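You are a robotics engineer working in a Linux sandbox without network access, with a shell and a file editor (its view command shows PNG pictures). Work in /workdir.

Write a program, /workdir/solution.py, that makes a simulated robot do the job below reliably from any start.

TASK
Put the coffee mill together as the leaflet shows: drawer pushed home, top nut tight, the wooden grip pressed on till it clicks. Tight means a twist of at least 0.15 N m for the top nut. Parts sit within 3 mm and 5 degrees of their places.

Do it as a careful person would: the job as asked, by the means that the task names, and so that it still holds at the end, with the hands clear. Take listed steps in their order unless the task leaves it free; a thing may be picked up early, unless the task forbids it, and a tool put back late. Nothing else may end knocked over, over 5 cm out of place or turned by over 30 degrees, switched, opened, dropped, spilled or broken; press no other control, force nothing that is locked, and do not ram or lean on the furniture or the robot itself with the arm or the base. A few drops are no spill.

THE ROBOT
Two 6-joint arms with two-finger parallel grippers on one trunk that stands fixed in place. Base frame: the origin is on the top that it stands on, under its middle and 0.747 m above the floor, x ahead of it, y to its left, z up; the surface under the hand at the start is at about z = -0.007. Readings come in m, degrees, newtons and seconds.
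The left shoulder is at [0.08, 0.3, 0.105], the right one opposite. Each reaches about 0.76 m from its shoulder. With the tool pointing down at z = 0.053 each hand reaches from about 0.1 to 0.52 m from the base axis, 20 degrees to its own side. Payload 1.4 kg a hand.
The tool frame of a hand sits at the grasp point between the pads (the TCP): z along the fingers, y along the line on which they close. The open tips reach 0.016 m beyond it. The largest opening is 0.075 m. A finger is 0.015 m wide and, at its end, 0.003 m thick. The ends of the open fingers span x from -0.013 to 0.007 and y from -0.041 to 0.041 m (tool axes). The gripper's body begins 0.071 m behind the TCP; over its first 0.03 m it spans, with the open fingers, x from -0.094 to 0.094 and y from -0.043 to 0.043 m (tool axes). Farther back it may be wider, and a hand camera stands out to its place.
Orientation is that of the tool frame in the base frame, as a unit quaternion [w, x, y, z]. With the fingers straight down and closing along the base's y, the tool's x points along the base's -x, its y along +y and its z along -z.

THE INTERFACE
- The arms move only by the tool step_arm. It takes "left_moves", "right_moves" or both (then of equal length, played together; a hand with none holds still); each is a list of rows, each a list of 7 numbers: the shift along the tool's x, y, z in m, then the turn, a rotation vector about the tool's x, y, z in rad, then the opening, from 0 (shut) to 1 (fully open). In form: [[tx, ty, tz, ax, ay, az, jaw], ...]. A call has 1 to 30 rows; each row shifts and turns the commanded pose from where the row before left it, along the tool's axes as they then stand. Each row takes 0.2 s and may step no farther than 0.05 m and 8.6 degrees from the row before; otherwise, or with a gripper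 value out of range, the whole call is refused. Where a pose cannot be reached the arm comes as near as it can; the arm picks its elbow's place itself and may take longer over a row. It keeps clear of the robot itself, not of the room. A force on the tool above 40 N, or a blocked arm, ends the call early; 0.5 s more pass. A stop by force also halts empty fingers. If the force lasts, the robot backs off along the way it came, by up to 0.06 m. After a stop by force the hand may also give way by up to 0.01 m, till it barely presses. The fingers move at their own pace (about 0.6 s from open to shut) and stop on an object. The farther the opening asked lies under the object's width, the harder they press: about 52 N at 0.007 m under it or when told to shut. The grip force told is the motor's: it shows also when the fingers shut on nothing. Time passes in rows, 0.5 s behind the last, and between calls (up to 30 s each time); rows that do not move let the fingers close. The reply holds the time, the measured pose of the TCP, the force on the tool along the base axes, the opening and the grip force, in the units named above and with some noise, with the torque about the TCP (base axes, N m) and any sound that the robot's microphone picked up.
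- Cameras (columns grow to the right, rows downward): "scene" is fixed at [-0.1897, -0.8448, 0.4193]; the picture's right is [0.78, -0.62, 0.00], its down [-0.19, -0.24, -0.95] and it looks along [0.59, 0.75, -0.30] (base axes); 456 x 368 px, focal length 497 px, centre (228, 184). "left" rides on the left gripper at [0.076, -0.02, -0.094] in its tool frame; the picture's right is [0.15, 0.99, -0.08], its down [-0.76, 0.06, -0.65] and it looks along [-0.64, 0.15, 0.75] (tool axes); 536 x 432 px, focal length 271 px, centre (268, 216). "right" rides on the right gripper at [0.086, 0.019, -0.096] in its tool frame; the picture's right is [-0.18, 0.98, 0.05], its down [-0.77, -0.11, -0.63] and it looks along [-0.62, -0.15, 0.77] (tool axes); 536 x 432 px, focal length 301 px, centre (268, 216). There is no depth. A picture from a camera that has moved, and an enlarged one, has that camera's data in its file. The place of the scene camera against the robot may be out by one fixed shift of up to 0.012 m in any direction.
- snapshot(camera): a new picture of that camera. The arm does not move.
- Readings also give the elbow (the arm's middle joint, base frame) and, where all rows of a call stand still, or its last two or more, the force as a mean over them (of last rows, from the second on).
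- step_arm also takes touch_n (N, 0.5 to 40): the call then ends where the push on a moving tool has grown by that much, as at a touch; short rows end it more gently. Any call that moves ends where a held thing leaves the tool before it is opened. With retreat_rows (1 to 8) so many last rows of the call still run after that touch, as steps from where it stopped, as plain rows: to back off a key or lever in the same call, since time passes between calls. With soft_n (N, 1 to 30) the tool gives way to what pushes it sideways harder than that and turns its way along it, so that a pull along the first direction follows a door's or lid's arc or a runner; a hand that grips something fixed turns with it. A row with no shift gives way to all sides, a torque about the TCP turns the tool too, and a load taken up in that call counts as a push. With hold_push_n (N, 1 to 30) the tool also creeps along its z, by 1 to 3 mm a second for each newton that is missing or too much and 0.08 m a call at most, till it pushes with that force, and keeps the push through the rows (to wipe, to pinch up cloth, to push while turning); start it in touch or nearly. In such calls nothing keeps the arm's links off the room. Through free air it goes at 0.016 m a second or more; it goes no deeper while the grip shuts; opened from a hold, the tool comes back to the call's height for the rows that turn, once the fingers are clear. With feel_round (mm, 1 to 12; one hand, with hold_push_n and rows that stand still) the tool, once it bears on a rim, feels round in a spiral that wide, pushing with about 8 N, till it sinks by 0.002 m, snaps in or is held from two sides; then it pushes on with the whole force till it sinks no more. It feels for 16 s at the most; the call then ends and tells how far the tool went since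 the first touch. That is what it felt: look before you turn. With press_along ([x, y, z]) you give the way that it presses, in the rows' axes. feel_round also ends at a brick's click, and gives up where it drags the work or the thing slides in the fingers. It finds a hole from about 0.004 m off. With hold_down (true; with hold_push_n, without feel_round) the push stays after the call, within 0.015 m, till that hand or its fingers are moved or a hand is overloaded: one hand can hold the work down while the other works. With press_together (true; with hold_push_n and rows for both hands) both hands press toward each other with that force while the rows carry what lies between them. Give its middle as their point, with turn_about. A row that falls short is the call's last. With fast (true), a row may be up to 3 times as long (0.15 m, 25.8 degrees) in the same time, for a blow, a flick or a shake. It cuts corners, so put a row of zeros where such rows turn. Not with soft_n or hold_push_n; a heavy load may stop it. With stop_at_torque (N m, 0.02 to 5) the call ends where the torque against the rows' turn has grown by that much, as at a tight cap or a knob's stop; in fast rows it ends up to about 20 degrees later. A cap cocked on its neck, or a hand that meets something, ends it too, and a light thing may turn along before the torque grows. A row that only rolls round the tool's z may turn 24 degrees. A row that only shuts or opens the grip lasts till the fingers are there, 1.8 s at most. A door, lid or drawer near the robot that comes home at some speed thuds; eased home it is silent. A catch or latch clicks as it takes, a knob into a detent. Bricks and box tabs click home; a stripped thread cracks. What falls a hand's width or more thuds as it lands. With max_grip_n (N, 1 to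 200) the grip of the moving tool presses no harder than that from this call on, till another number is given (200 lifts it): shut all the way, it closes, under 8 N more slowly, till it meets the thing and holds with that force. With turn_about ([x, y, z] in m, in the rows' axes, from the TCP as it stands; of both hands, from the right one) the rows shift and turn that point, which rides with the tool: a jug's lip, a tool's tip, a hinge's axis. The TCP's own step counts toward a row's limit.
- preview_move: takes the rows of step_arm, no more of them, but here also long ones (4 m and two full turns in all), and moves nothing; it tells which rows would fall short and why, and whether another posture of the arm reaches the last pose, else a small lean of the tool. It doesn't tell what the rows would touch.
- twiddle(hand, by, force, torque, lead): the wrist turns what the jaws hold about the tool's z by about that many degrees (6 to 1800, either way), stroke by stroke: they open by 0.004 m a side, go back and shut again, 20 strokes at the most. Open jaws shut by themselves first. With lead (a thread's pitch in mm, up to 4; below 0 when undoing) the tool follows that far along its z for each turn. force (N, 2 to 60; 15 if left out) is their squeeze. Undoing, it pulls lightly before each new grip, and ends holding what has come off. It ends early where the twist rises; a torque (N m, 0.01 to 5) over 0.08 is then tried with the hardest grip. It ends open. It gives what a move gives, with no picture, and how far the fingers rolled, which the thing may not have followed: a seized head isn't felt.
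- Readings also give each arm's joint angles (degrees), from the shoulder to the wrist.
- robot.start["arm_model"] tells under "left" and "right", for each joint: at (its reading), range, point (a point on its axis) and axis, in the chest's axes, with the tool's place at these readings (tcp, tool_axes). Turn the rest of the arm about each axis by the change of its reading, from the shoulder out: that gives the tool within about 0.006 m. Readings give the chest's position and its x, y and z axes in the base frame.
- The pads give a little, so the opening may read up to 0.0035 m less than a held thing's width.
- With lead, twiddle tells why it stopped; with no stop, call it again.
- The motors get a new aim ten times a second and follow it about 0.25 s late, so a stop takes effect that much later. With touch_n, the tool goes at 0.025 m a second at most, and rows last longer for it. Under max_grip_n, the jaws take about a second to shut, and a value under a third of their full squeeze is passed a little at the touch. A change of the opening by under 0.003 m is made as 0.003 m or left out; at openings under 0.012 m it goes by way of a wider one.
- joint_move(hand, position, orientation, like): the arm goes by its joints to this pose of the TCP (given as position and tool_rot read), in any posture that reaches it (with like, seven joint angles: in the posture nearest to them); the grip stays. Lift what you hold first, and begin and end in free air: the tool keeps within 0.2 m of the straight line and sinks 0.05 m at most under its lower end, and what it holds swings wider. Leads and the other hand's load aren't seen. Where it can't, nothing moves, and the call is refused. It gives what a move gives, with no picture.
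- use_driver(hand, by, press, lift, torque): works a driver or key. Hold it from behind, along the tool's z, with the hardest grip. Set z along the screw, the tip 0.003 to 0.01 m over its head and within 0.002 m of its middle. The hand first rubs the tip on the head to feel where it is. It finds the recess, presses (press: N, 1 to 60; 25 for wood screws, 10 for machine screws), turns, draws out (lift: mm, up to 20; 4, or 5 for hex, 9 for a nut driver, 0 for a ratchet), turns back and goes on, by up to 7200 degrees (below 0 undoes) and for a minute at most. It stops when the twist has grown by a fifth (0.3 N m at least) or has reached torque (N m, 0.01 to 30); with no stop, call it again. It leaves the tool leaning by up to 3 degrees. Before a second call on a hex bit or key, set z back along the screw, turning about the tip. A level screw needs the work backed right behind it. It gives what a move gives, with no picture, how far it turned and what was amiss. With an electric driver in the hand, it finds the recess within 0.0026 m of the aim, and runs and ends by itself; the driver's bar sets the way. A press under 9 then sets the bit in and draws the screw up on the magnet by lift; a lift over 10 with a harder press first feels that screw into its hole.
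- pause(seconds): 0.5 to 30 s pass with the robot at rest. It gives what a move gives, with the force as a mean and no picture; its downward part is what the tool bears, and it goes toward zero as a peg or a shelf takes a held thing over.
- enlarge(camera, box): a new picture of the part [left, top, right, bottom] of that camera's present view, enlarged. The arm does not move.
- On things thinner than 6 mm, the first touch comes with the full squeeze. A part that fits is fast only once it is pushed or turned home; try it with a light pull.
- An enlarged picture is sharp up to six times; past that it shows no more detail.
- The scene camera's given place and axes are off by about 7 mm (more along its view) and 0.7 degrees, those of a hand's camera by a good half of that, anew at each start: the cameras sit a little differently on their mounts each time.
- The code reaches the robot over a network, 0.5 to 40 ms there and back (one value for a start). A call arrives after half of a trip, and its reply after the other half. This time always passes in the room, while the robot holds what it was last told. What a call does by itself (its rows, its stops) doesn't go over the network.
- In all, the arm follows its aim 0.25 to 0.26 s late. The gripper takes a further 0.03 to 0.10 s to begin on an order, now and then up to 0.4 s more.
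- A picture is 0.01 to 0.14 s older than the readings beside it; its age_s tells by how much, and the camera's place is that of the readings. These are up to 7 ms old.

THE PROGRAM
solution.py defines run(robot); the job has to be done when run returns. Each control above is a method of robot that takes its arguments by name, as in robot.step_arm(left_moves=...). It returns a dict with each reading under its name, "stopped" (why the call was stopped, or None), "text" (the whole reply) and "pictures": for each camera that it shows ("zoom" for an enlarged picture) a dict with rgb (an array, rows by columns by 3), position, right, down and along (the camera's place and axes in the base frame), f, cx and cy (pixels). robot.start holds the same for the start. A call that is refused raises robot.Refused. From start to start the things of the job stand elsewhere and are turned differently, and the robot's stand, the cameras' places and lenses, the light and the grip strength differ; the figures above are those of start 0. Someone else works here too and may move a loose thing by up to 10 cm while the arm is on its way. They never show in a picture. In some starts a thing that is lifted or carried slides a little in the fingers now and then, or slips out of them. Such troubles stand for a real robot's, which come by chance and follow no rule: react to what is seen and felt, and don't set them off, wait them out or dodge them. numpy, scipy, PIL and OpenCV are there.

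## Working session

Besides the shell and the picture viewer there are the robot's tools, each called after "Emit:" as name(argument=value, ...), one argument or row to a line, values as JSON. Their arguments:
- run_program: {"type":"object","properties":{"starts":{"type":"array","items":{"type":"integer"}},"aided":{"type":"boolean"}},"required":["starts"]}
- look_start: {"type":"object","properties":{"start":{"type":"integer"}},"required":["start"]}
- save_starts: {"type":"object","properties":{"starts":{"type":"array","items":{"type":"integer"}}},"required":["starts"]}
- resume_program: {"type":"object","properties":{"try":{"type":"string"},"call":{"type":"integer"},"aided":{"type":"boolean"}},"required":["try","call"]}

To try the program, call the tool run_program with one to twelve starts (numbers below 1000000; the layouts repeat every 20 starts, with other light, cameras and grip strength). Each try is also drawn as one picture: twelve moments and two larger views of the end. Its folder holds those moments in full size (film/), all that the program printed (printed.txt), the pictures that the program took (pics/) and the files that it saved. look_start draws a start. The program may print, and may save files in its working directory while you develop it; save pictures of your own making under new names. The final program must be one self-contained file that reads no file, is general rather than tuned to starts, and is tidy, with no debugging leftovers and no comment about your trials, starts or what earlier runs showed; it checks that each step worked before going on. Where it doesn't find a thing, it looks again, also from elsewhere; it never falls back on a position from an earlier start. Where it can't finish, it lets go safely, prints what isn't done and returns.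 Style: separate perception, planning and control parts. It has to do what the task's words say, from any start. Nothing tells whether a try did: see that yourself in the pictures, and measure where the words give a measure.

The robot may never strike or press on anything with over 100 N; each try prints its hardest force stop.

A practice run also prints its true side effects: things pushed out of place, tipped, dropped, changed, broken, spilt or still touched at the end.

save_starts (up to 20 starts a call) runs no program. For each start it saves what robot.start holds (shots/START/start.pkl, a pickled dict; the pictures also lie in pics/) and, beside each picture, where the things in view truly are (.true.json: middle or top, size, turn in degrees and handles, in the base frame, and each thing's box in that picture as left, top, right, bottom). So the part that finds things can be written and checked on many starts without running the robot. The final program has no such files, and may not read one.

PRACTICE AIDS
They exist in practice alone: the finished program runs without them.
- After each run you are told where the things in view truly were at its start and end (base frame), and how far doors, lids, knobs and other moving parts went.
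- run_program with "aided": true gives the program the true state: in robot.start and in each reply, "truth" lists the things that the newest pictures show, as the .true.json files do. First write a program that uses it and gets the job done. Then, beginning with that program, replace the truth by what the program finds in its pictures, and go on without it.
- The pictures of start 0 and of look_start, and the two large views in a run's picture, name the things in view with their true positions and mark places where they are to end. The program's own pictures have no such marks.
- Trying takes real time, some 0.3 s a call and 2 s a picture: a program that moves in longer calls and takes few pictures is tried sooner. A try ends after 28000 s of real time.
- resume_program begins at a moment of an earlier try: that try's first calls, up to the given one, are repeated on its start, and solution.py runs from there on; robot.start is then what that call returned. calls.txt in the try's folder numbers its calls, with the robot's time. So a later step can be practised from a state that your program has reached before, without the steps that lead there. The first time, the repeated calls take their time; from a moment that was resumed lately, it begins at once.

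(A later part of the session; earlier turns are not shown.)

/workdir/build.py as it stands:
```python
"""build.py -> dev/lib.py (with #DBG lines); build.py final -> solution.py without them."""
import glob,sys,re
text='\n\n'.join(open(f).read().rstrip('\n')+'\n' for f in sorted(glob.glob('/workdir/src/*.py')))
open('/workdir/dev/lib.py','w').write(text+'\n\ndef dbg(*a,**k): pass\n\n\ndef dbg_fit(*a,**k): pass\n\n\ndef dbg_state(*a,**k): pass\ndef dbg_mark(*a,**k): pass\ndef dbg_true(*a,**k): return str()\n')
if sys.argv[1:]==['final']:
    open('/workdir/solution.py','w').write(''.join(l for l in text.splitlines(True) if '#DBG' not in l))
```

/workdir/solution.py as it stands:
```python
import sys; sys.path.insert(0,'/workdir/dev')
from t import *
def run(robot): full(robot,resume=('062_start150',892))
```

```bash
cd /workdir && python3 build.py final && wc solution.py && awk 'length>120' solution.py | head && grep -n "DBG" solution.py | head
```

```text
  3144  18979 158384 solution.py
```

```bash
cd /workdir && cp solution.py tmp/solution_064.py && rm -rf tmp/src_064 && cp -r src tmp/src_064 && python3 -c "import ast,sys;ast.parse(open('solution.py').read())" && grep -n -i -E "start [0-9]|run [0-9]|trial|debug|open\(|pickle|truth" solution.py | head -20; sed -n 1,60p solution.py
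```

```text
"""Assembles the coffee mill with two soft arms and their hand cameras."""

import contextlib
import copy
import itertools
import re
from dataclasses import dataclass, field, replace

import cv2
import numpy as np
from numpy.linalg import norm
from scipy import ndimage, sparse
from scipy.sparse.csgraph import connected_components, dijkstra
from scipy.spatial import ConvexHull
from scipy.spatial.distance import cdist
from scipy.spatial.transform import Rotation


class Trouble(Exception):
    """A step can't be done, or didn't work."""


class Slip(Trouble):
    """What the fingers held hasn't followed them."""


# ---------------------------------------------------------------------------
# Geometry and kinematics
# ---------------------------------------------------------------------------

DEG = np.pi / 180
MM = 1e-3
UP = np.array([0.0, 0.0, 1.0])
ALL_ROUND = np.arange(0, 360, 15) * DEG
SIDES = {"left": 1.0, "right": -1.0}


def turn(axis, angle):
    """Homogeneous rotation(s) about the x (0), y (1) or z (2) axis."""
    angle = np.asarray(angle, float)
    out = np.zeros(angle.shape + (4, 4))
    i, j = (axis + 1) % 3, (axis + 2) % 3
    out[..., axis, axis] = out[..., 3, 3] = 1
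    out[..., i, i] = out[..., j, j] = np.cos(angle)
    out[..., j, i] = np.sin(angle)
    out[..., i, j] = -out[..., j, i]
    return out


def shift(offset):
    """Homogeneous translation(s)."""
    offset = np.asarray(offset, float)
    out = np.broadcast_to(np.eye(4), offset.shape[:-1] + (4, 4)).copy()
    out[..., :3, 3] = offset
    return out


def lifted(pose, height):
    return shift(np.multiply.outer(height, UP)) @ pose
```

Emit:
run_program(
  starts=[156,157,158,159,160],
)

```text
start 156: the program ran to its end; ended at 1797 s after 989 calls; force stops 0; side effects: none; picture: runs/064_start156/film.png
truly, at the start (base frame, m): mill body middle [0.365, 0.199, 0.047], turned 83.0 degrees; mill drawer middle [0.188, 0.179, 0.013], turned 0.0 degrees; burr shaft middle [0.406, 0.034, 0.072], turned -75.0 degrees; ring burr middle [0.328, 0.019, 0.006], turned -151.0 degrees; copper hopper middle [0.211, 0.361, 0.026], turned -69.0 degrees; hopper lid middle [0.369, 0.324, 0.007], turned -161.0 degrees; thrust collar middle [0.382, -0.123, 0.001], turned -64.0 degrees; crank middle [0.351, -0.225, 0.009], turned 172.0 degrees; top nut middle [0.204, 0.082, 0.005], turned -16.0 degrees; crank grip middle [0.314, -0.102, 0.008], turned -81.0 degrees; scrap tray middle [0.451, -0.458, 0.014], turned -125.0 degrees; tube cap middle [0.389, 0.495, 0.004], turned -80.0 degrees; burr holder middle [0.406, 0.034, 0.008], turned -80.0 degrees; leaflet middle [0.575, 0.068, 0.119], turned -86.0 degrees; tube cap middle [0.244, 0.594, 0.004], turned -110.0 degrees; tube cap middle [0.191, 0.568, 0.004], turned -117.0 degrees
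truly, at the end (base frame, m): mill body middle [0.231, -0.05, 0.047], turned 147.0 degrees; mill drawer middle [0.239, -0.038, 0.025], turned 147.0 degrees; burr shaft middle [0.401, 0.186, 0.007], turned -5.0 degrees; ring burr middle [0.401, 0.198, 0.016], turned -1.0 degrees; copper hopper middle [0.211, 0.361, 0.026], turned -69.0 degrees; hopper lid middle [0.369, 0.324, 0.007], turned -161.0 degrees; thrust collar middle [0.382, -0.123, 0.001], turned -64.0 degrees; crank middle [0.351, -0.225, 0.009], turned 172.0 degrees; top nut middle [0.204, 0.082, 0.005], turned -16.0 degrees; crank grip middle [0.238, -0.18, 0.008], turned 38.0 degrees; tube cap middle [0.308, 0.493, 0.004], turned -102.0 degrees; tube cap middle [0.208, 0.493, 0.004], turned -96.0 degrees; tube cap middle [0.389, 0.495, 0.004], turned -80.0 degrees; scrap tray middle [0.451, -0.458, 0.014], turned -125.0 degrees; tube cap middle [0.191, 0.568, 0.004], turned -117.0 degrees; tube cap middle [0.244, 0.594, 0.004], turned -110.0 degrees
To put the drawer in: the mill isn't where it was.
To put the ring on: an arm was stopped in row 1 (left hand): the held thing left the tool; the commanded pose is now the measured one.
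To put the ring on: the left arm didn't get where it was sent.
To put the ring on: the left arm didn't get where it was sent.
To put the ring on: the ring isn't where it was.
To put the ring on: can't find the ring.
To put the ring on: neither arm can get at it.
To put the ring on: neither arm can get at it.
To put the ring on: neither arm can get at it.
To put the ring on: neither arm can get at it.
Giving up: it didn't work in 9 attempts.
Not done: put the ring on; put the hopper on; put the lid on; put the collar on; put the crank on; put the nut on; tighten the nut; put the grip on; press the grip till it clicks; point the crank as drawn; check that the drawer is home.

start 157: the program ran to its end; ended at 1361 s after 929 calls; force stops 0; side effects: none; picture: runs/064_start157/film.png
truly, at the start (base frame, m): mill body middle [0.405, 0.039, 0.051], turned -12.0 degrees; mill drawer middle [0.253, 0.088, 0.016], turned 84.0 degrees; burr shaft middle [0.446, -0.152, 0.076], turned 141.0 degrees; ring burr middle [0.249, -0.005, 0.009], turned -43.0 degrees; copper hopper middle [0.231, 0.19, 0.029], turned -103.0 degrees; hopper lid middle [0.372, 0.242, 0.009], turned 4.0 degrees; thrust collar middle [0.302, -0.112, 0.003], turned -164.0 degrees; crank middle [0.525, -0.336, 0.012], turned -84.0 degrees; top nut middle [0.386, -0.297, 0.007], turned -78.0 degrees; crank grip middle [0.295, -0.184, 0.011], turned 167.0 degrees; tube cap middle [0.359, 0.36, 0.007], turned -142.0 degrees; tube cap middle [0.472, 0.355, 0.007], turned -79.0 degrees; tube cap middle [0.367, 0.429, 0.007], turned -41.0 degrees; tube cap middle [0.3, 0.398, 0.007], turned -152.0 degrees; burr holder middle [0.446, -0.152, 0.011], turned -97.0 degrees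; tube cap middle [0.484, 0.441, 0.007], turned -119.0 degrees
truly, at the end (base frame, m): mill body middle [0.293, 0.001, 0.051], turned -62.0 degrees; mill drawer middle [0.281, -0.006, 0.028], turned -62.0 degrees; copper hopper middle [0.293, 0.001, 0.121], turned -141.0 degrees; hopper lid middle [0.293, 0.001, 0.158], turned -87.0 degrees; thrust collar middle [0.294, 0.002, 0.174], turned 116.0 degrees; crank middle [0.312, -0.035, 0.194], turned -62.0 degrees; top nut middle [0.293, 0.001, 0.201], turned 25.0 degrees; crank grip middle [0.332, -0.072, 0.206], turned -66.0 degrees; tube cap middle [0.359, 0.36, 0.007], turned -142.0 degrees; tube cap middle [0.3, 0.398, 0.007], turned -152.0 degrees; tube cap middle [0.367, 0.429, 0.007], turned -41.0 degrees; tube cap middle [0.472, 0.355, 0.007], turned -79.0 degrees; tube cap middle [0.398, 0.486, 0.007], turned -131.0 degrees; burr holder middle [0.447, -0.151, 0.011], turned -96.0 degrees; scrap tray middle [0.381, -0.58, 0.015], turned -92.0 degrees
The mill is put together.

start 158: the program ran to its end; ended at 1405 s after 957 calls; force stops 0; side effects: none; picture: runs/064_start158/film.png
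truly, at the start (base frame, m): mill body middle [0.393, 0.045, 0.045], turned 43.0 degrees; burr shaft middle [0.433, -0.167, 0.069], turned -64.0 degrees; ring burr middle [0.42, -0.093, 0.004], turned 32.0 degrees; copper hopper middle [0.55, 0.294, 0.024], turned 156.0 degrees; hopper lid middle [0.396, 0.246, 0.005], turned 45.0 degrees; thrust collar middle [0.509, -0.369, -0.001], turned 96.0 degrees; crank middle [0.379, -0.371, 0.007], turned 42.0 degrees; top nut middle [0.343, -0.256, 0.003], turned -28.0 degrees; crank grip middle [0.294, -0.108, 0.006], turned -170.0 degrees; tube cap middle [0.445, 0.338, 0.002], turned -60.0 degrees; tube cap middle [0.344, 0.356, 0.002], turned -111.0 degrees; tube cap middle [0.392, 0.424, 0.002], turned -84.0 degrees; burr holder middle [0.433, -0.167, 0.006], turned -110.0 degrees; tube cap middle [0.506, 0.385, 0.002], turned -91.0 degrees; tube cap middle [0.482, 0.446, 0.002], turned -81.0 degrees; tube cap middle [0.278, 0.428, 0.002], turned -84.0 degrees
truly, at the end (base frame, m): mill body middle [0.281, -0.015, 0.045], turned -16.0 degrees; mill drawer middle [0.278, -0.028, 0.022], turned -15.0 degrees; copper hopper middle [0.281, -0.016, 0.112], turned 172.0 degrees; hopper lid middle [0.282, -0.016, 0.148], turned -13.0 degrees; thrust collar middle [0.281, -0.016, 0.164], turned 179.0 degrees; crank middle [0.319, -0.027, 0.183], turned -15.0 degrees; top nut middle [0.281, -0.016, 0.189], turned -55.0 degrees; crank grip middle [0.358, -0.038, 0.195], turned -44.0 degrees; tube cap middle [0.293, 0.323, 0.002], turned -124.0 degrees; tube cap middle [0.344, 0.356, 0.002], turned -111.0 degrees; tube cap middle [0.278, 0.428, 0.002], turned -84.0 degrees; tube cap middle [0.392, 0.424, 0.002],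 turned -84.0 degrees; tube cap middle [0.445, 0.338, 0.002], turned -60.0 degrees; burr holder middle [0.435, -0.166, 0.006], turned -110.0 degrees; tube cap middle [0.506, 0.385, 0.002], turned -91.0 degrees; dose stand middle [0.397, 0.655, 0.016], turned -86.0 degrees
The mill is put together.

start 159: the program ran to its end; ended at 1356 s after 983 calls; force stops 0; side effects: none; picture: runs/064_start159/film.png
truly, at the start (base frame, m): mill body middle [0.409, 0.109, 0.046], turned 152.0 degrees; mill drawer middle [0.206, 0.061, 0.012], turned 177.0 degrees; burr shaft middle [0.327, -0.161, 0.071], turned -32.0 degrees; ring burr middle [0.336, -0.264, 0.005], turned -175.0 degrees; copper hopper middle [0.192, 0.244, 0.025], turned 170.0 degrees; hopper lid middle [0.343, 0.26, 0.005], turned 118.0 degrees; thrust collar middle [0.124, -0.203, 0.0], turned 125.0 degrees; crank middle [0.33, -0.041, 0.008], turned -15.0 degrees; top nut middle [0.476, -0.266, 0.003], turned -85.0 degrees; crank grip middle [0.4, -0.233, 0.007], turned -71.0 degrees; tube cap middle [0.373, 0.353, 0.003], turned -79.0 degrees; tube cap middle [0.363, 0.411, 0.003], turned -114.0 degrees; burr holder middle [0.327, -0.161, 0.007], turned -101.0 degrees; tube cap middle [0.434, 0.466, 0.003], turned -144.0 degrees; tube cap middle [0.372, 0.514, 0.003], turned -67.0 degrees; tube cap middle [0.525, 0.477, 0.003], turned -125.0 degrees
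truly, at the end (base frame, m): mill body middle [0.291, 0.0, 0.046], turned -121.0 degrees; mill drawer middle [0.279, 0.006, 0.024], turned -121.0 degrees; copper hopper middle [0.29, -0.001, 0.116], turned -161.0 degrees; hopper lid middle [0.29, -0.001, 0.152], turned 150.0 degrees; thrust collar middle [0.29, -0.001, 0.168], turned -22.0 degrees; crank middle [0.269, -0.036, 0.187], turned -122.0 degrees; top nut middle [0.291, -0.001, 0.195], turned 41.0 degrees; crank grip middle [0.248, -0.071, 0.2], turned -145.0 degrees; tube cap middle [0.373, 0.353, 0.003], turned -79.0 degrees; tube cap middle [0.363, 0.411, 0.003], turned -114.0 degrees; burr holder middle [0.329, -0.159, 0.007], turned -101.0 degrees; tube cap middle [0.308, 0.517, 0.003], turned -133.0 degrees; tube cap middle [0.372, 0.514, 0.003], turned -67.0 degrees; tube cap middle [0.434, 0.466, 0.003], turned -144.0 degrees; scrap tray middle [0.301, -0.587, 0.012], turned -59.0 degrees; tube cap middle [0.471, 0.526, 0.003], turned -117.0 degrees
The mill is put together.

start 160: the program ran to its end; ended at 1563 s after 1100 calls; force stops 0; side effects: none; picture: runs/064_start160/film.png
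truly, at the start (base frame, m): mill body middle [0.412, -0.075, 0.045], turned 159.0 degrees; mill drawer middle [0.343, 0.163, 0.01], turned -42.0 degrees; burr shaft middle [0.37, -0.214, 0.069], turned -174.0 degrees; ring burr middle [0.233, -0.014, 0.003], turned 36.0 degrees; copper hopper middle [0.199, 0.221, 0.024], turned -7.0 degrees; hopper lid middle [0.43, 0.118, 0.004], turned -86.0 degrees; thrust collar middle [0.252, -0.242, -0.002], turned 132.0 degrees; crank middle [0.547, -0.366, 0.007], turned 50.0 degrees; top nut middle [0.186, -0.192, 0.002], turned -6.0 degrees; crank grip middle [0.44, -0.197, 0.005], turned -75.0 degrees; tube cap middle [0.43, 0.337, 0.001], turned -117.0 degrees; tube cap middle [0.35, 0.349, 0.001], turned -94.0 degrees; burr holder middle [0.37, -0.214, 0.005], turned -82.0 degrees; tube cap middle [0.472, 0.397, 0.001], turned -89.0 degrees; tube cap middle [0.358, 0.425, 0.001], turned -103.0 degrees; tube cap middle [0.418, 0.435, 0.001], turned -97.0 degrees
truly, at the end (base frame, m): mill body middle [0.303, -0.006, 0.045], turned -120.0 degrees; copper hopper middle [0.303, -0.006, 0.114], turned 48.0 degrees; hopper lid middle [0.303, -0.006, 0.15], turned -32.0 degrees; thrust collar middle [0.303, -0.006, 0.166], turned -130.0 degrees; crank middle [0.283, -0.042, 0.185], turned -120.0 degrees; top nut middle [0.303, -0.007, 0.192], turned -103.0 degrees; crank grip middle [0.262, -0.078, 0.197], turned 50.0 degrees; tube cap middle [0.235, 0.353, 0.001], turned -117.0 degrees; tube cap middle [0.35, 0.349, 0.001], turned -94.0 degrees; burr holder middle [0.371, -0.213, 0.005], turned -82.0 degrees; tube cap middle [0.358, 0.425, 0.001], turned -103.0 degrees; tube cap middle [0.43, 0.337, 0.001],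 turned -117.0 degrees; tube cap middle [0.418, 0.435, 0.001], turned -97.0 degrees; tube cap middle [0.472, 0.397, 0.001], turned -89.0 degrees; scrap tray middle [0.389, -0.616, 0.01], turned -101.0 degrees; dose stand middle [0.359, 0.643, 0.013], turned -99.0 degrees
To put the drawer in: an arm was stopped in row 7 (left hand): the held thing left the tool; the commanded pose is now the measured one.
To put the drawer in: the drawer is stuck.
To put the grip on: the grip has shifted.
The mill is put together.
```

View /workdir/runs/064_start156/film.png

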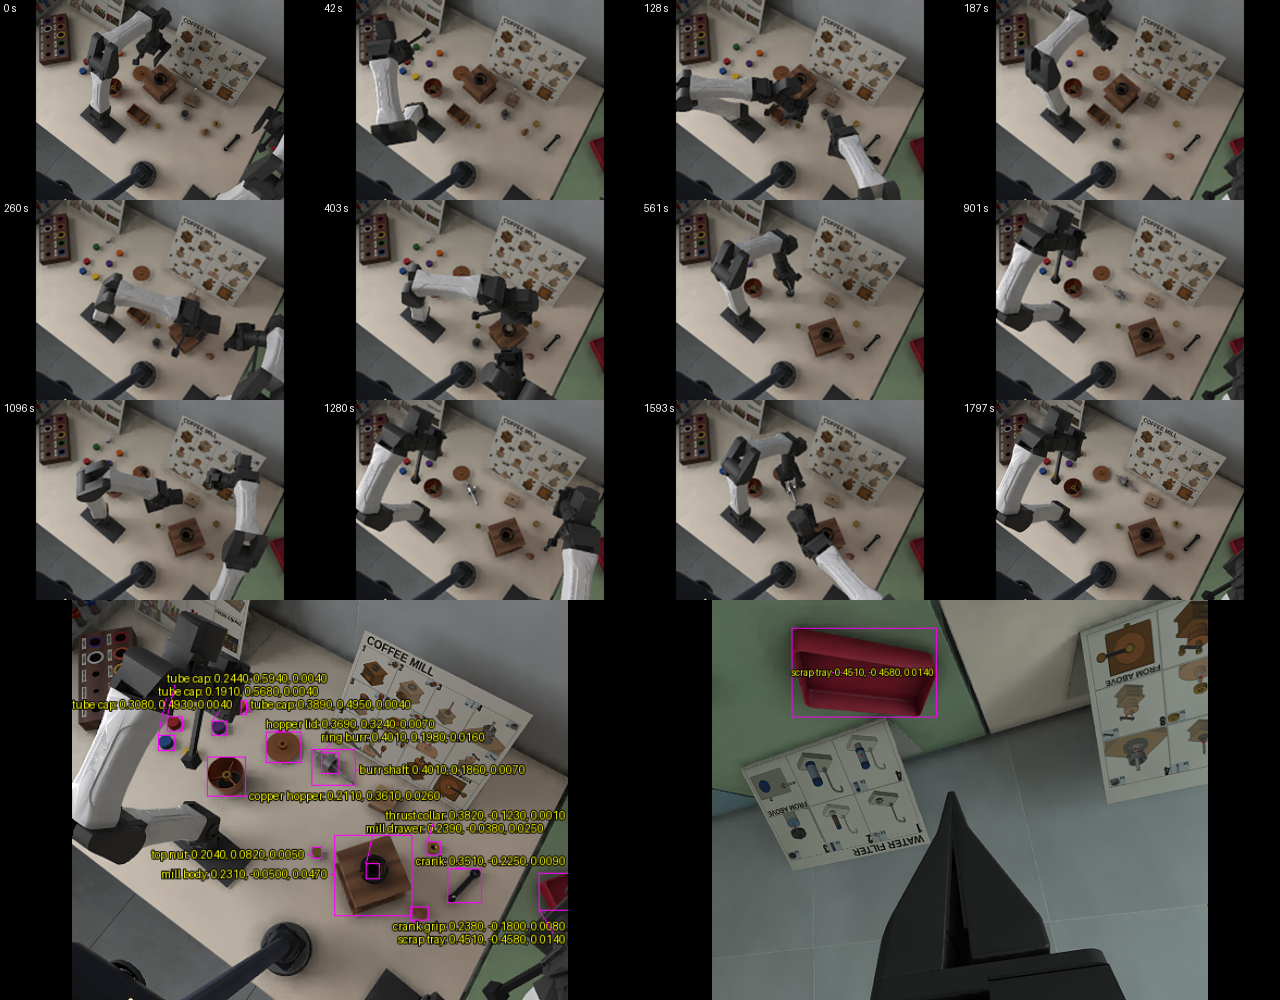

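```bash
cd /workdir && ls runs/064_start156 | head; ls runs/064_start156/pics | wc -l; ls runs/064_start156/film; head -5 runs/064_start156/calls.txt; cat src/70_job.py
```

```text
calls.txt
film
film.png
pics
printed.txt
solution.py
874
00_0s.png
01_42s.png
02_128s.png
03_187s.png
04_260s.png
05_403s.png
06_561s.png
07_901s.png
08_1096s.png
09_1280s.png
10_1593s.png
11_1797s.png
1 0.2 s snapshot
2 0.2 s snapshot
3 1.4 s step_arm
4 2.1 s joint_move
5 2.9 s joint_move
# ---------------------------------------------------------------------------
# The job
# ---------------------------------------------------------------------------

ATTEMPTS = 9
EASY_ENOUGH = 4.0  # a transfer that costs more is worth setting the part down somewhere better first
AWKWARD_CLAMP = 2.3  # if squeezing the grip on costs more, the crank is turned elsewhere first
CRANK_AS_DRAWN = 0.0  # the leaflet shows it pointing to the right, seen from the drawer
DRAWER_ENTRY = [(100.5, 3.3), (96, 3.3), (94, 0), (91, 1)]  # out and up (mm): against the lintel, onto the sill, in
DRAWER_BALANCE = 38.5  # mm; a drawer that is let go farther out tips down
YAW_SEARCH = {"ring": 4 * DEG, "crank": 12 * DEG}  # how far to turn a keyed part that doesn't drop in
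LET_GO = {name: (2.6, 6.5) for name in SEATED} | {  # from how high (mm) a part may sink home: at first, and at last
    "ring": (5, 6), "nut": (2, 2.5)}
SNUG, TIGHT = 0.13, 0.37  # N m
TIGHT_ENOUGH = 0.26  # N m; where the fingers slip on the nut, stroke after stroke, before it feels tight
LIGHT_SQUEEZE = 15  # N
HUB_TOP = (0, 0, 11.2)  # mm, on the crank
NUT_WIDTH, NUT_TRAVEL, NUT_DROP = 23 * MM, 7 * MM, 0.27 * MM  # the drop is that of one stroke


class Assembly(Handler):
    """The leaflet's steps. Each one raises Trouble unless it has seen or felt that it worked."""

    def steps(self):
        mounting = {name: (f"put the {name} on", self.mount, name) for name in SEATED}
        return [("put the drawer in", self.insert_drawer), ("push the drawer home", self.push_drawer),
                *list(mounting.values())[:-1], ("tighten the nut", self.tighten_nut), mounting["grip"],
                ("press the grip till it clicks", self.press_grip),
                ("point the crank as drawn", self.point_crank, CRANK_AS_DRAWN),
                ("check that the drawer is home", self.push_drawer)]

    def attempt(self, title, step, *arguments):
        self.doubted.clear()
        for count in range(ATTEMPTS):
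            dbg_mark(self, title)  #DBG
            try:
                self.planner.whim = 0.5 * max(count - 1, 0)
                if count:
                    self.recover()
                if count in (3, 6):
                    self.put_down()
                if self.scene.lost:
                    self.find_lost()
                if count in (3, 6):
                    self.review()
                return step(*arguments)
            except Trouble as trouble:
                print(f"To {title}: {trouble}.")
                dbg("TROUBLE", trouble)  #DBG
        raise Trouble(f"it didn't work in {ATTEMPTS} attempts")

    def put_down(self):
        """Sets down whatever is held, if there is a place for it."""
        site = aligned(settled(self.parts["mill"]), UP)
        for name in self.held_parts():
            with contextlib.suppress(Trouble):
                move = self.planner.mill_move(site) if name == "mill" else self.planner.aside(name, site)
                self.carry(name, planned(move))

    def finish(self):
        """Takes both hands away, empty."""
        with contextlib.suppress(Trouble):
            self.recover()
        self.put_down()
        for arm in self.arms * 2:
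            with contextlib.suppress(Trouble):
                self.park(arm)

    # Making room

    def make_room(self):
        """Brings the mill to where both arms can work on it, and moves the parts that are in the way there."""
        fixed = {"holder", "shaft"}
        for _ in range(10):
            site, in_way = self.planner.site(fixed)
            held = self.held_parts()
            name = [*held, *in_way, "mill"][0]
            if name != "mill":
                move = self.planner.aside(name, site)
                self.carry(name, move) if move else fixed.add(name)
            elif held or not np.allclose(site, self.parts["mill"].pose):
                self.carry(name, planned(self.planner.mill_move(site)))
            else:
                return

    def plan_fitting(self, name):
        """The transfer to a part's place; if that is awkward, the part is first set down where it is easier."""
        for _ in range(3):
            transfer = self.planner.fitting(name)
            if transfer and (transfer.cost < EASY_ENOUGH or len(self.scene.group(name)) > 1):
                return transfer
            move = self.planner.aside(name, self.parts["mill"].pose)
            if move is None or transfer and transfer.cost < move.cost:
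                return planned(transfer)
            self.carry(name, move)
        return planned(self.planner.fitting(name))

    # The drawer

    def drawer_out(self):
        return drawer_out(self.parts["mill"], self.parts["drawer"].pose)

    def front(self):
        return self.parts["mill"].point([(x, -56, z) for x in (-45, 0, 45) for z in (15, 60)])

    def insert_drawer(self):
        rig, mill, drawer = self.rig, self.parts["mill"], self.parts["drawer"]
        if drawer in self.scene.stack:
            return
        if "drawer" not in self.held_parts():
            self.make_room()
        transfer = self.plan_fitting("drawer")
        arm = transfer.arm
        self.fetch("drawer", transfer, self.front())
        self.sight(arm, mill.corners())
        rig.slide(arm, drawer_pose(mill, 108, 3) @ inverse(arm.hold))
        for entry in [[(104, 3.5)]] + [DRAWER_ENTRY] * 4:
            self.sight(arm, self.front())
            dbg("out", self.drawer_out(), dbg_true("drawer"))  #DBG
            if self.drawer_out() < DRAWER_LENGTH - 2:
                break
            for out, up in entry:
                self.bring(arm, drawer_pose(mill, out, up), (0, DRAWER_LENGTH, 16), spread(1, 0.7, 1, 1),
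                           tries=12 if out > 100 else 2)
        for out in (70, 34, 30):
            rig.slide(arm, drawer_pose(mill, out, 1.5) @ inverse(arm.hold), 4 * MM)
            self.sight(arm, self.front())
            dbg("out", self.drawer_out(), out, dbg_true("drawer"))  #DBG
            if self.drawer_out() > out + 10:
                raise Trouble("the drawer is stuck")
            if self.drawer_out() < DRAWER_BALANCE:
                break
        self.release(arm)
        self.scene.stack.append(drawer)

    def push_drawer(self):
        mill, drawer = self.parts["mill"], self.parts["drawer"]
        self.insert_drawer()
        for force in (1.5, 3, 5, None):
            push = planned(self.planner.push())
            arm, helper = push.arm, self.planner.other(push.arm)
            self.rig.withdraw(arm)
            self.watch(arm, push.stations, self.front())
            self.inspect(helper, "drawer")
            dbg("out", self.drawer_out(), dbg_true("drawer"))  #DBG
            if self.drawer_out() < 1.2:
                return
            if force is None:
                raise Trouble("the drawer doesn't go home")
            self.enter(arm, push.stations, push.width)
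            self.inspect(arm, "drawer")
            raised = misplacement("drawer", self.parts)[1] / MM
            way = drawer_pose(mill, [self.drawer_out() + 8, 0, -2], [raised, 0, 0]) @ push.grasp
            self.rig.slide(arm, way[0])
            self.rig.trim(arm, way[0], way[0, :3, 3], spread(1.2, 2, 2, 2))
            self.rig.slide(arm, way[1], 3 * MM)
            arm.force = force * mill.pose[:3, 1]
            self.rig.slide(arm, way[2], 1 * MM)
            self.rig.relax(arm)
            drawer.pose = drawer_pose(mill, 0)

    # The parts on the shaft

    def inspect(self, arm, name, **scan):
        """Refines the pose of a part on the mill."""
        body = self.parts[name]
        if not refit_mounted(self.scene, name, self.views(arm, body.corners(1.3)), **scan):
            raise self.scene.lose(name)

    def mount(self, name):
        body, mill = self.parts[name], self.parts["mill"]
        if body in self.scene.stack:
            return
        if name == "crank":
            self.find_flats()
        if name == "grip":
            self.find_crank()
        transfer = self.plan_fitting(name)
        arm, yaw = transfer.arm, yaw_on(mill, transfer.stations[-1])
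        self.fetch(name, transfer, self.around_gate(name))
        for station in transfer.stations[1:-1]:
            self.rig.slide(arm, station @ inverse(arm.hold))
        self.seat(arm, name, yaw)
        self.release(arm)
        self.inspect(arm, name)
        dbg("placed", name, np.array(misplacement(name, self.parts)) / [MM, MM, DEG], dbg_true(name))  #DBG
        if not in_place(name, self.parts):
            raise Trouble(f"the {name} doesn't sit right")
        self.scene.stack.append(body)

    def around_gate(self, name):
        _, target, point = GATES[name]
        point, reach = ((0, 0, SEAT_TOP + 15), 0.04) if target == "mill" else (point, 0.02)
        return self.parts[target].point(point) + box_corners((-reach, reach), (-reach, reach), (-0.02, 0.005))

    def seat(self, arm, name, yaw):
        """Lowers the held part till it is seen to rest in its place."""
        for count, offset in enumerate((0, 0, 1, -1, 2, -2) if name in YAW_SEARCH else (0, 0, 0, 0)):
            turned = yaw + offset * YAW_SEARCH.get(name, 0)
            if self.over_gate(name) > -5 * MM:
                self.thread(arm, name, turned)
            else:
                higher = lifted(place_for(name, self.parts, turned), misplacement(name, self.parts)[1] + 3 * MM)
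                self.rig.slide(arm, higher @ inverse(arm.hold), 3 * MM)
                self.bring(arm, higher, (0, 0, GATES[name][0]), spread(0.6, 1.5, 0.8, 1.5))
            if self.over_gate(name) < -2 * MM:
                if not self.sink(arm, name, turned):
                    self.jiggle(arm, name, turned)
                    self.sink(arm, name, turned)
            self.sight(arm, self.around_gate(name))
            self.rig.relax(arm)
            dbg("seat", name, np.array(misplacement(name, self.parts)) / [MM, MM, DEG], dbg_true(name))  #DBG
            if misplacement(name, self.parts)[1] < np.interp(count, (0, 2), LET_GO[name]) * MM:
                return
        raise Trouble(f"the {name} doesn't go down")

    def over_gate(self, name):
        return (self.parts[name].pose - gate_for(name, self.parts, 0))[2, 3]

    def thread(self, arm, name, yaw):
        """Lines the held part up just over its gate, and swings it through with the shoulder alone."""
        body, mouth = arm.load, (0, 0, GATES[name][0])
        for height in (42 * MM, 7 * MM) if name == "shaft" and self.over_gate(name) > 0.04 else (7 * MM,):
            self.sight(arm, self.around_gate(name))
            pose = lifted(gate_for(name, self.parts, yaw), height)
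            if norm(pose[:3, 3] - body.pose[:3, 3]) > 6 * MM:
                self.rig.slide(arm, pose @ inverse(arm.hold))
            self.bring(arm, pose, mouth, spread(1.5, 2.5, 1, 1))
        self.sight(arm, self.around_gate(name))
        arc = arm.slopes(body.point(mouth))[:3, 1]
        pose = shift(arc / arc[2] * 2.5 * MM) @ gate_for(name, self.parts, yaw)
        self.bring(arm, pose, mouth, spread(0.45, 1.5, 0.8, 1), on_arc=True)
        self.rig.drive({arm: np.linspace(arm.q, arm.q - SHOULDER * (self.over_gate(name) + 6 * MM) / arc[2], 5)[1:]})
        dbg("gate", (body.pose - gate_for(name, self.parts, yaw))[:3, 3] / MM, dbg_true(name))  #DBG

    def sink(self, arm, name, yaw):
        """Slides the held part down for as long as it goes, and leaves it lightly pressed; tells whether it is down."""
        place = place_for(name, self.parts, yaw)
        while True:
            before = misplacement(name, self.parts)[1]
            height = max(before - 16 * MM, -5 * MM)
            self.rig.slide(arm, lifted(place, height) @ inverse(arm.hold), 3 * MM)
            dbg("down", (arm.load.pose - place)[:3, 3] / MM)  #DBG
            after = misplacement(name, self.parts)[1]
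            if height < -4 * MM or before - after < 9 * MM:
                return after < LET_GO[name][0] * MM

    def jiggle(self, arm, name, yaw):
        """Rubs the held part round in small circles on whatever it has caught on."""
        self.rig.relax(arm)
        dbg("TEXT", "jiggle")  #DBG
        place = lifted(place_for(name, self.parts, yaw), misplacement(name, self.parts)[1] - 4 * MM)
        angles = np.linspace(0, 6 * np.pi, 25)
        sizes = np.interp(angles, np.array([0, 3, 5, 6]) * np.pi, [0.3, 1, 1, 0])
        poses = (shift(apply(turn(2, angles), [3.5 * MM, 0, 0]) * sizes[:, None]) @ place
                 @ turn(2, 2 * YAW_SEARCH.get(name, 0) * np.sin(angles / 3)))
        path = arm.joints_at(poses @ inverse(arm.hold))
        self.rig.drive({arm: np.vstack([arm.q, path[joint_room(path) > 0]])})

    def find_flats(self):
        """Finds how the hexagon at the top of the shaft is turned."""
        points = self.parts["shaft"].point(box_corners((-12, 12), (-12, 12), (112, 142)))
        if not refit_flats(self.scene, self.close_up(points, 0.17, 30 * DEG)):
            raise self.scene.lose("mill")
        dbg("flats", yaw_on(self.parts["mill"], self.parts["shaft"].pose) / DEG % 60, dbg_true("shaft"))  #DBG

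    # The nut and the grip

    def find_crank(self):
        if not refit_crank(self.scene, self.close_up(all_round(self.parts["crank"]), 0.24, 35 * DEG)):
            raise self.scene.lose("crank")
        dbg("crank", yaw_on(self.parts["mill"], self.parts["crank"].pose) / DEG, dbg_true("crank"))  #DBG

    def reach_nut(self, work):
        self.enter(work.arm, work.way, opening_for(NUT_WIDTH))
        self.inspect(work.arm, "nut")
        self.rig.slide(work.arm, work.tools(self.parts["nut"], 0))

    def grip_nut(self, arm, tool, squeeze):
        self.rig.trim(arm, tool, apply(tool, PAD), spread(1.2, 1.2, 1.5, 3), tries=6)
        self.rig.set_gap(arm, 0, squeeze)
        if abs(arm.gap - NUT_WIDTH * self.parts["nut"].scale) > 2.5 * MM:
            raise Trouble("the fingers missed the nut")

    def tighten_nut(self):
        """One hand stands in the crank's way; the other turns the nut, stroke by stroke, till its twist is high."""
        self.mount("nut")
        self.find_crank()
        rig, nut, work = self.rig, self.parts["nut"], planned(self.planner.nut_work())
        arm, helper = work.arm, self.planner.other(work.arm)
        self.enter(helper, work.post)
        rig.slide(helper, work.post[1])
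        self.reach_nut(work)
        friction, twists = self.stroke(work, 0), [0] * 6
        while min(twists[-2:]) < TIGHT and min(twists[-3:]) < TIGHT_ENOUGH:
            if len(twists) > 50:
                raise Trouble("the nut doesn't get tight")
            firm = twists[-1] > SNUG or misplacement("nut", self.parts)[1] < 1.2 * MM - NUT_TRAVEL
            twists.append(self.stroke(work, FULL_SQUEEZE if firm else LIGHT_SQUEEZE, friction))
            if twists[-1] < TIGHT_ENOUGH:
                nut.pose = lifted(nut.pose, -NUT_DROP)
            if len(twists) == 8:
                refit_crank(self.scene, self.views(arm, all_round(self.parts["crank"])))
            if len(twists) % 4 == 0 or firm:
                refit_mounted(self.scene, "nut", self.views(arm, nut.corners(1.6)))
            dbg("stroke", len(twists) - 6, twists[-1], np.array(misplacement("nut", self.parts)) / [MM, MM, DEG], dbg_true("nut"), friction)  #DBG
        for name in SPINDLE[:-1]:
            self.parts[name].pose = place_for(name, self.parts, yaw_on(self.parts["mill"], self.parts[name].pose))
        nut.pose = lifted(nut.pose, -NUT_TRAVEL)
        self.find_crank()
        self.inspect(arm, "nut")
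        dbg("placed", "nut", np.array(misplacement("nut", self.parts)) / [MM, MM, DEG], dbg_true("nut"))  #DBG
        dbg("TEXT", "nutgap %.1f" % ((nut.pose[2, 3] - self.parts["crank"].point(HUB_TOP)[2]) / MM))  #DBG
        if nut.pose[2, 3] > self.parts["crank"].point(HUB_TOP)[2] + 2 * MM:
            raise Trouble("the nut is stuck before it is down")

    def stroke(self, work, squeeze, friction=0.0):
        """Turns the hand back, grips the nut, turns it and lets go; returns the twist beyond the wrist's friction.

        A light grip slips before the mill is dragged round, and with no grip it is the friction itself that is felt.
        """
        rig, arm, helper, nut = self.rig, work.arm, self.planner.other(work.arm), self.parts["nut"]
        tools = work.tools(nut, STROKE)
        path = arm.joints_at(tools)
        rig.drive({arm: path[norm(path - arm.q, axis=1).argmin()::-1]})
        if squeeze:
            self.grip_nut(arm, tools[0], squeeze)
        twists = []
        with contextlib.suppress(Slip):
            for leg in np.linspace(path[:-1], path[1:], 4, axis=1) if squeeze == FULL_SQUEEZE else [path]:
                rig.drive({arm: np.vstack([leg[1:], leg[[-1, -1, -1]]]), helper: helper.joints_at(work.post[[1, 1]])})
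                twists.append(rig.twist(arm) - friction)
                if squeeze == FULL_SQUEEZE: dbg("hard", len(twists), twists[-1], rig.twist(helper), arm.gap / MM, dbg_true("nut"), dbg_true("crank"))  #DBG
                if twists[-1] > TIGHT:
                    break
                helper.force = max(twists[-1], 0) / POST_RADIUS * apply(turn(2, work.azimuth), [0, 1, 0])
                arm.force = -helper.force  # between them the hands bear the twist, so that the mill isn't shoved
        rig.relax(arm, helper)
        rig.set_gap(arm, opening_for(NUT_WIDTH))
        return max(twists, default=1.5 * SNUG)

    def press_grip(self):
        """Squeezes the grip and the crank's end together between the fingers, so that the mill bears nothing."""
        self.mount("grip")
        if getattr(self.planner.clamp(), "cost", np.inf) > AWKWARD_CLAMP:
            self.point_crank(yaw_on(self.parts["mill"], self.parts["crank"].pose) - 60 * DEG)
        rig, clamp = self.rig, planned(self.planner.clamp())
        arm, crank = clamp.arm, self.parts["crank"]
        rig.withdraw(arm)
        self.watch(arm, clamp.stations, self.parts["grip"].corners())
        self.enter(arm, clamp.stations, FULL_GAP)
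        self.inspect(arm, "grip")
        tool = crank.pose @ clamp.grasp
        rig.slide(arm, tool)
        rig.trim(arm, tool, apply(tool, PAD), spread(1.2, 1.2, 2, 2))
        clicks = rig.clicks
        for squeeze in (10, 25, 45, FULL_SQUEEZE):
            rig.set_gap(arm, 0, squeeze)
            dbg("squeeze", squeeze, arm.gap / MM / crank.scale, rig.clicks)  #DBG
            if rig.clicks > clicks:
                break
        home = rig.clicks > clicks or 41.5 * MM < arm.gap / crank.scale < 43 * MM
        rig.set_gap(arm, FULL_GAP)
        rig.withdraw(arm)
        self.inspect(arm, "grip")
        if not home or not in_place("grip", self.parts):
            raise Trouble("the grip didn't click home")

    def point_crank(self, yaw):
        """Turns the spindle on by its tight nut till the crank has this yaw against the mill, and centres it."""
        rig, (mill, crank, nut) = self.rig, (self.parts[name] for name in ("mill", "crank", "nut"))
        work = planned(cheapest(self.planner.nut_turns()))
        arm, points, angle = work.arm, np.vstack([all_round(crank), mill.corners()]), 0
        self.watch(arm, np.concatenate([work.way, work.tools(nut, np.r_[STROKE, 0])]), points, 35 * DEG)
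        self.reach_nut(work)
        for leeway in (1, 1, 1, 1, 1, 1.3, 1.6, 2, 2):
            if not refit_finished(self.scene, self.views(arm, points)):
                raise Trouble("the crank is out of sight")
            to_go = (yaw_on(mill, crank.pose) - yaw + 10 * DEG) % (2 * np.pi) - 10 * DEG
            inward = (mill.pose[:3, 3] - nut.middle()) * [1, 1, 0]
            dbg("point", to_go / DEG, -inward @ mill.pose[:3, :2] / MM, dbg_true("crank"), dbg_true("nut"))  #DBG
            if abs(to_go) < leeway * 0.8 * DEG and norm(inward) < leeway * 1.5 * MM:
                return
            last, angle = angle, min(to_go, np.ptp(STROKE))
            rig.swivel(arm, nut.middle(), (last + angle) / 2)
            self.grip_nut(arm, work.tools(nut, angle / 2), LIGHT_SQUEEZE)
            goal = shift(inward) @ rig.swivel(arm, nut.middle(), -angle)
            rig.trim(arm, goal, nut.middle(), spread(0.7, 2, 3, 0.4), tries=8)
            rig.relax(arm)
            rig.set_gap(arm, opening_for(NUT_WIDTH))
            for name in ("crank", "grip"):
                self.parts[name].pose = about(nut.middle(), turn(2, -angle)) @ self.parts[name].pose
        raise Trouble("the crank doesn't follow the nut")


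def planned(plan):
    if plan is None:
        raise Trouble("neither arm can get at it")
    return plan


def run(robot):
    job = Assembly(robot)
    to_do = job.steps()
    try:
        job.survey()
        while to_do:
            job.attempt(*to_do[0])
            del to_do[0]
    except (Trouble, robot.Refused) as trouble:
        print(f"Giving up: {trouble}.")
    if job.scene.room is not None:
        job.finish()
    print("Not done: " + "; ".join(step[0] for step in to_do) + "." if to_do else "The mill is put together.")
```

```bash
cd /workdir && awk '$2>330 && $2<600' runs/064_start156/calls.txt | awk '{printf "%s:%s:%s ", $1,$2,substr($4,1,4)}'; echo; ls runs/064_start156/pics | head -6; ls runs/064_start156/pics | tail -3; cat tmp/mont.py
```

```text
237:331.4:step 238:332.4:step 239:332.5:enla 240:332.5:enla 241:333.6:step 242:334.6:step 243:335.6:step 244:336.5:step 245:337.4:step 246:338.4:step 247:338.4:enla 248:338.5:enla 249:340.4:step 250:340.4:enla 251:340.5:enla 252:343.2:step 253:343.3:enla 254:343.3:enla 255:344.5:step 256:345.8:step 257:348.2:step 258:349.9:step 259:361.5:step 260:361.6:enla 261:361.6:enla 262:363.2:step 263:364.3:step 264:364.4:enla 265:364.4:enla 266:365.8:step 267:369.3:step 268:370.7:step 269:371.6:step 270:373.2:step 271:374.3:step 272:382.7:step 273:382.7:enla 274:382.8:enla 275:387.0:step 276:387.0:enla 277:391.8:step 278:392.9:step 279:392.9:enla 280:393.0:enla 281:393.1:snap 282:393.1:snap 283:395.9:step 284:395.9:enla 285:395.9:enla 286:397.8:step 287:399.9:step 288:400.0:enla 289:400.0:enla 290:402.9:step 291:403.0:enla 292:403.0:enla 293:404.0:step 294:404.0:enla 295:404.0:enla 296:406.0:step 297:406.9:step 298:407.0:enla 299:407.0:enla 300:408.2:step 301:409.5:step 302:410.9:step 303:410.9:enla 304:410.9:enla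 305:412.1:step 306:413.1:step 307:414.4:step 308:414.4:enla 309:414.5:enla 310:423.0:step 311:423.0:enla 312:423.0:enla 313:425.1:step 314:429.1:step 315:430.3:step 316:430.3:enla 317:430.6:snap 318:430.7:snap 319:432.3:step 320:432.3:enla 321:433.5:step 322:434.5:step 323:435.4:step 324:437.2:step 325:438.5:step 326:438.6:enla 327:445.0:step 328:447.2:step 329:448.9:step 330:450.0:step 331:450.9:step 332:451.7:step 333:453.0:step 334:455.4:step 335:456.3:step 336:474.2:step 337:474.9:join 338:481.8:step 339:487.3:step 340:488.1:join 341:489.0:step 342:490.0:step 343:504.4:step 344:506.1:step 345:507.6:step 346:508.8:step 347:509.7:step 348:518.3:step 349:519.6:step 350:524.4:step 351:524.4:snap 352:527.2:step 353:527.2:snap 354:531.2:step 355:531.3:snap 356:533.5:step 357:533.5:snap 358:537.9:step 359:537.9:snap 360:540.3:step 361:540.3:snap 362:546.7:step 363:546.8:snap 364:553.4:step 365:554.9:step 366:554.9:snap 367:556.9:step 368:556.9:snap 369:558.7:step 370:558.7:snap 371:560.9:step 372:561.0:snap 373:564.0:step 374:564.1:snap 375:567.6:step 376:567.7:snap 377:569.6:step 378:569.7:snap 379:571.5:step 380:571.5:snap 381:573.7:step 382:573.7:snap 383:576.3:step 384:576.3:snap 385:578.8:step 386:578.8:snap 387:585.0:step 388:599.9:step 
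000_left.json
000_left.png
000_right.json
000_right.png
000_scene.json
000_scene.png
995_right.png
999_zoom.json
999_zoom.png
import sys
from PIL import Image, ImageDraw
import os
out=sys.argv[1]; cols=int(sys.argv[2]); fs=sys.argv[3:]
sc=float(os.environ.get('SC',1))
ims=[Image.open(f).convert('RGB') for f in fs]
if sc!=1: ims=[i.resize((int(i.width*sc),int(i.height*sc)),Image.LANCZOS) for i in ims]
g=float(os.environ.get('GAM',1))
if g!=1: ims=[i.point(lambda v:255*(v/255)**g) for i in ims]
w=max(i.width for i in ims); h=max(i.height for i in ims)
M=Image.new('RGB',(w*cols,h*((len(ims)+cols-1)//cols)))
for k,(i,f) in enumerate(zip(ims,fs)):
    ImageDraw.Draw(i).text((3,3),os.path.basename(f)[:-4],fill='yellow'); M.paste(i,((k%cols)*w,(k//cols)*h))
M.save(out)
```

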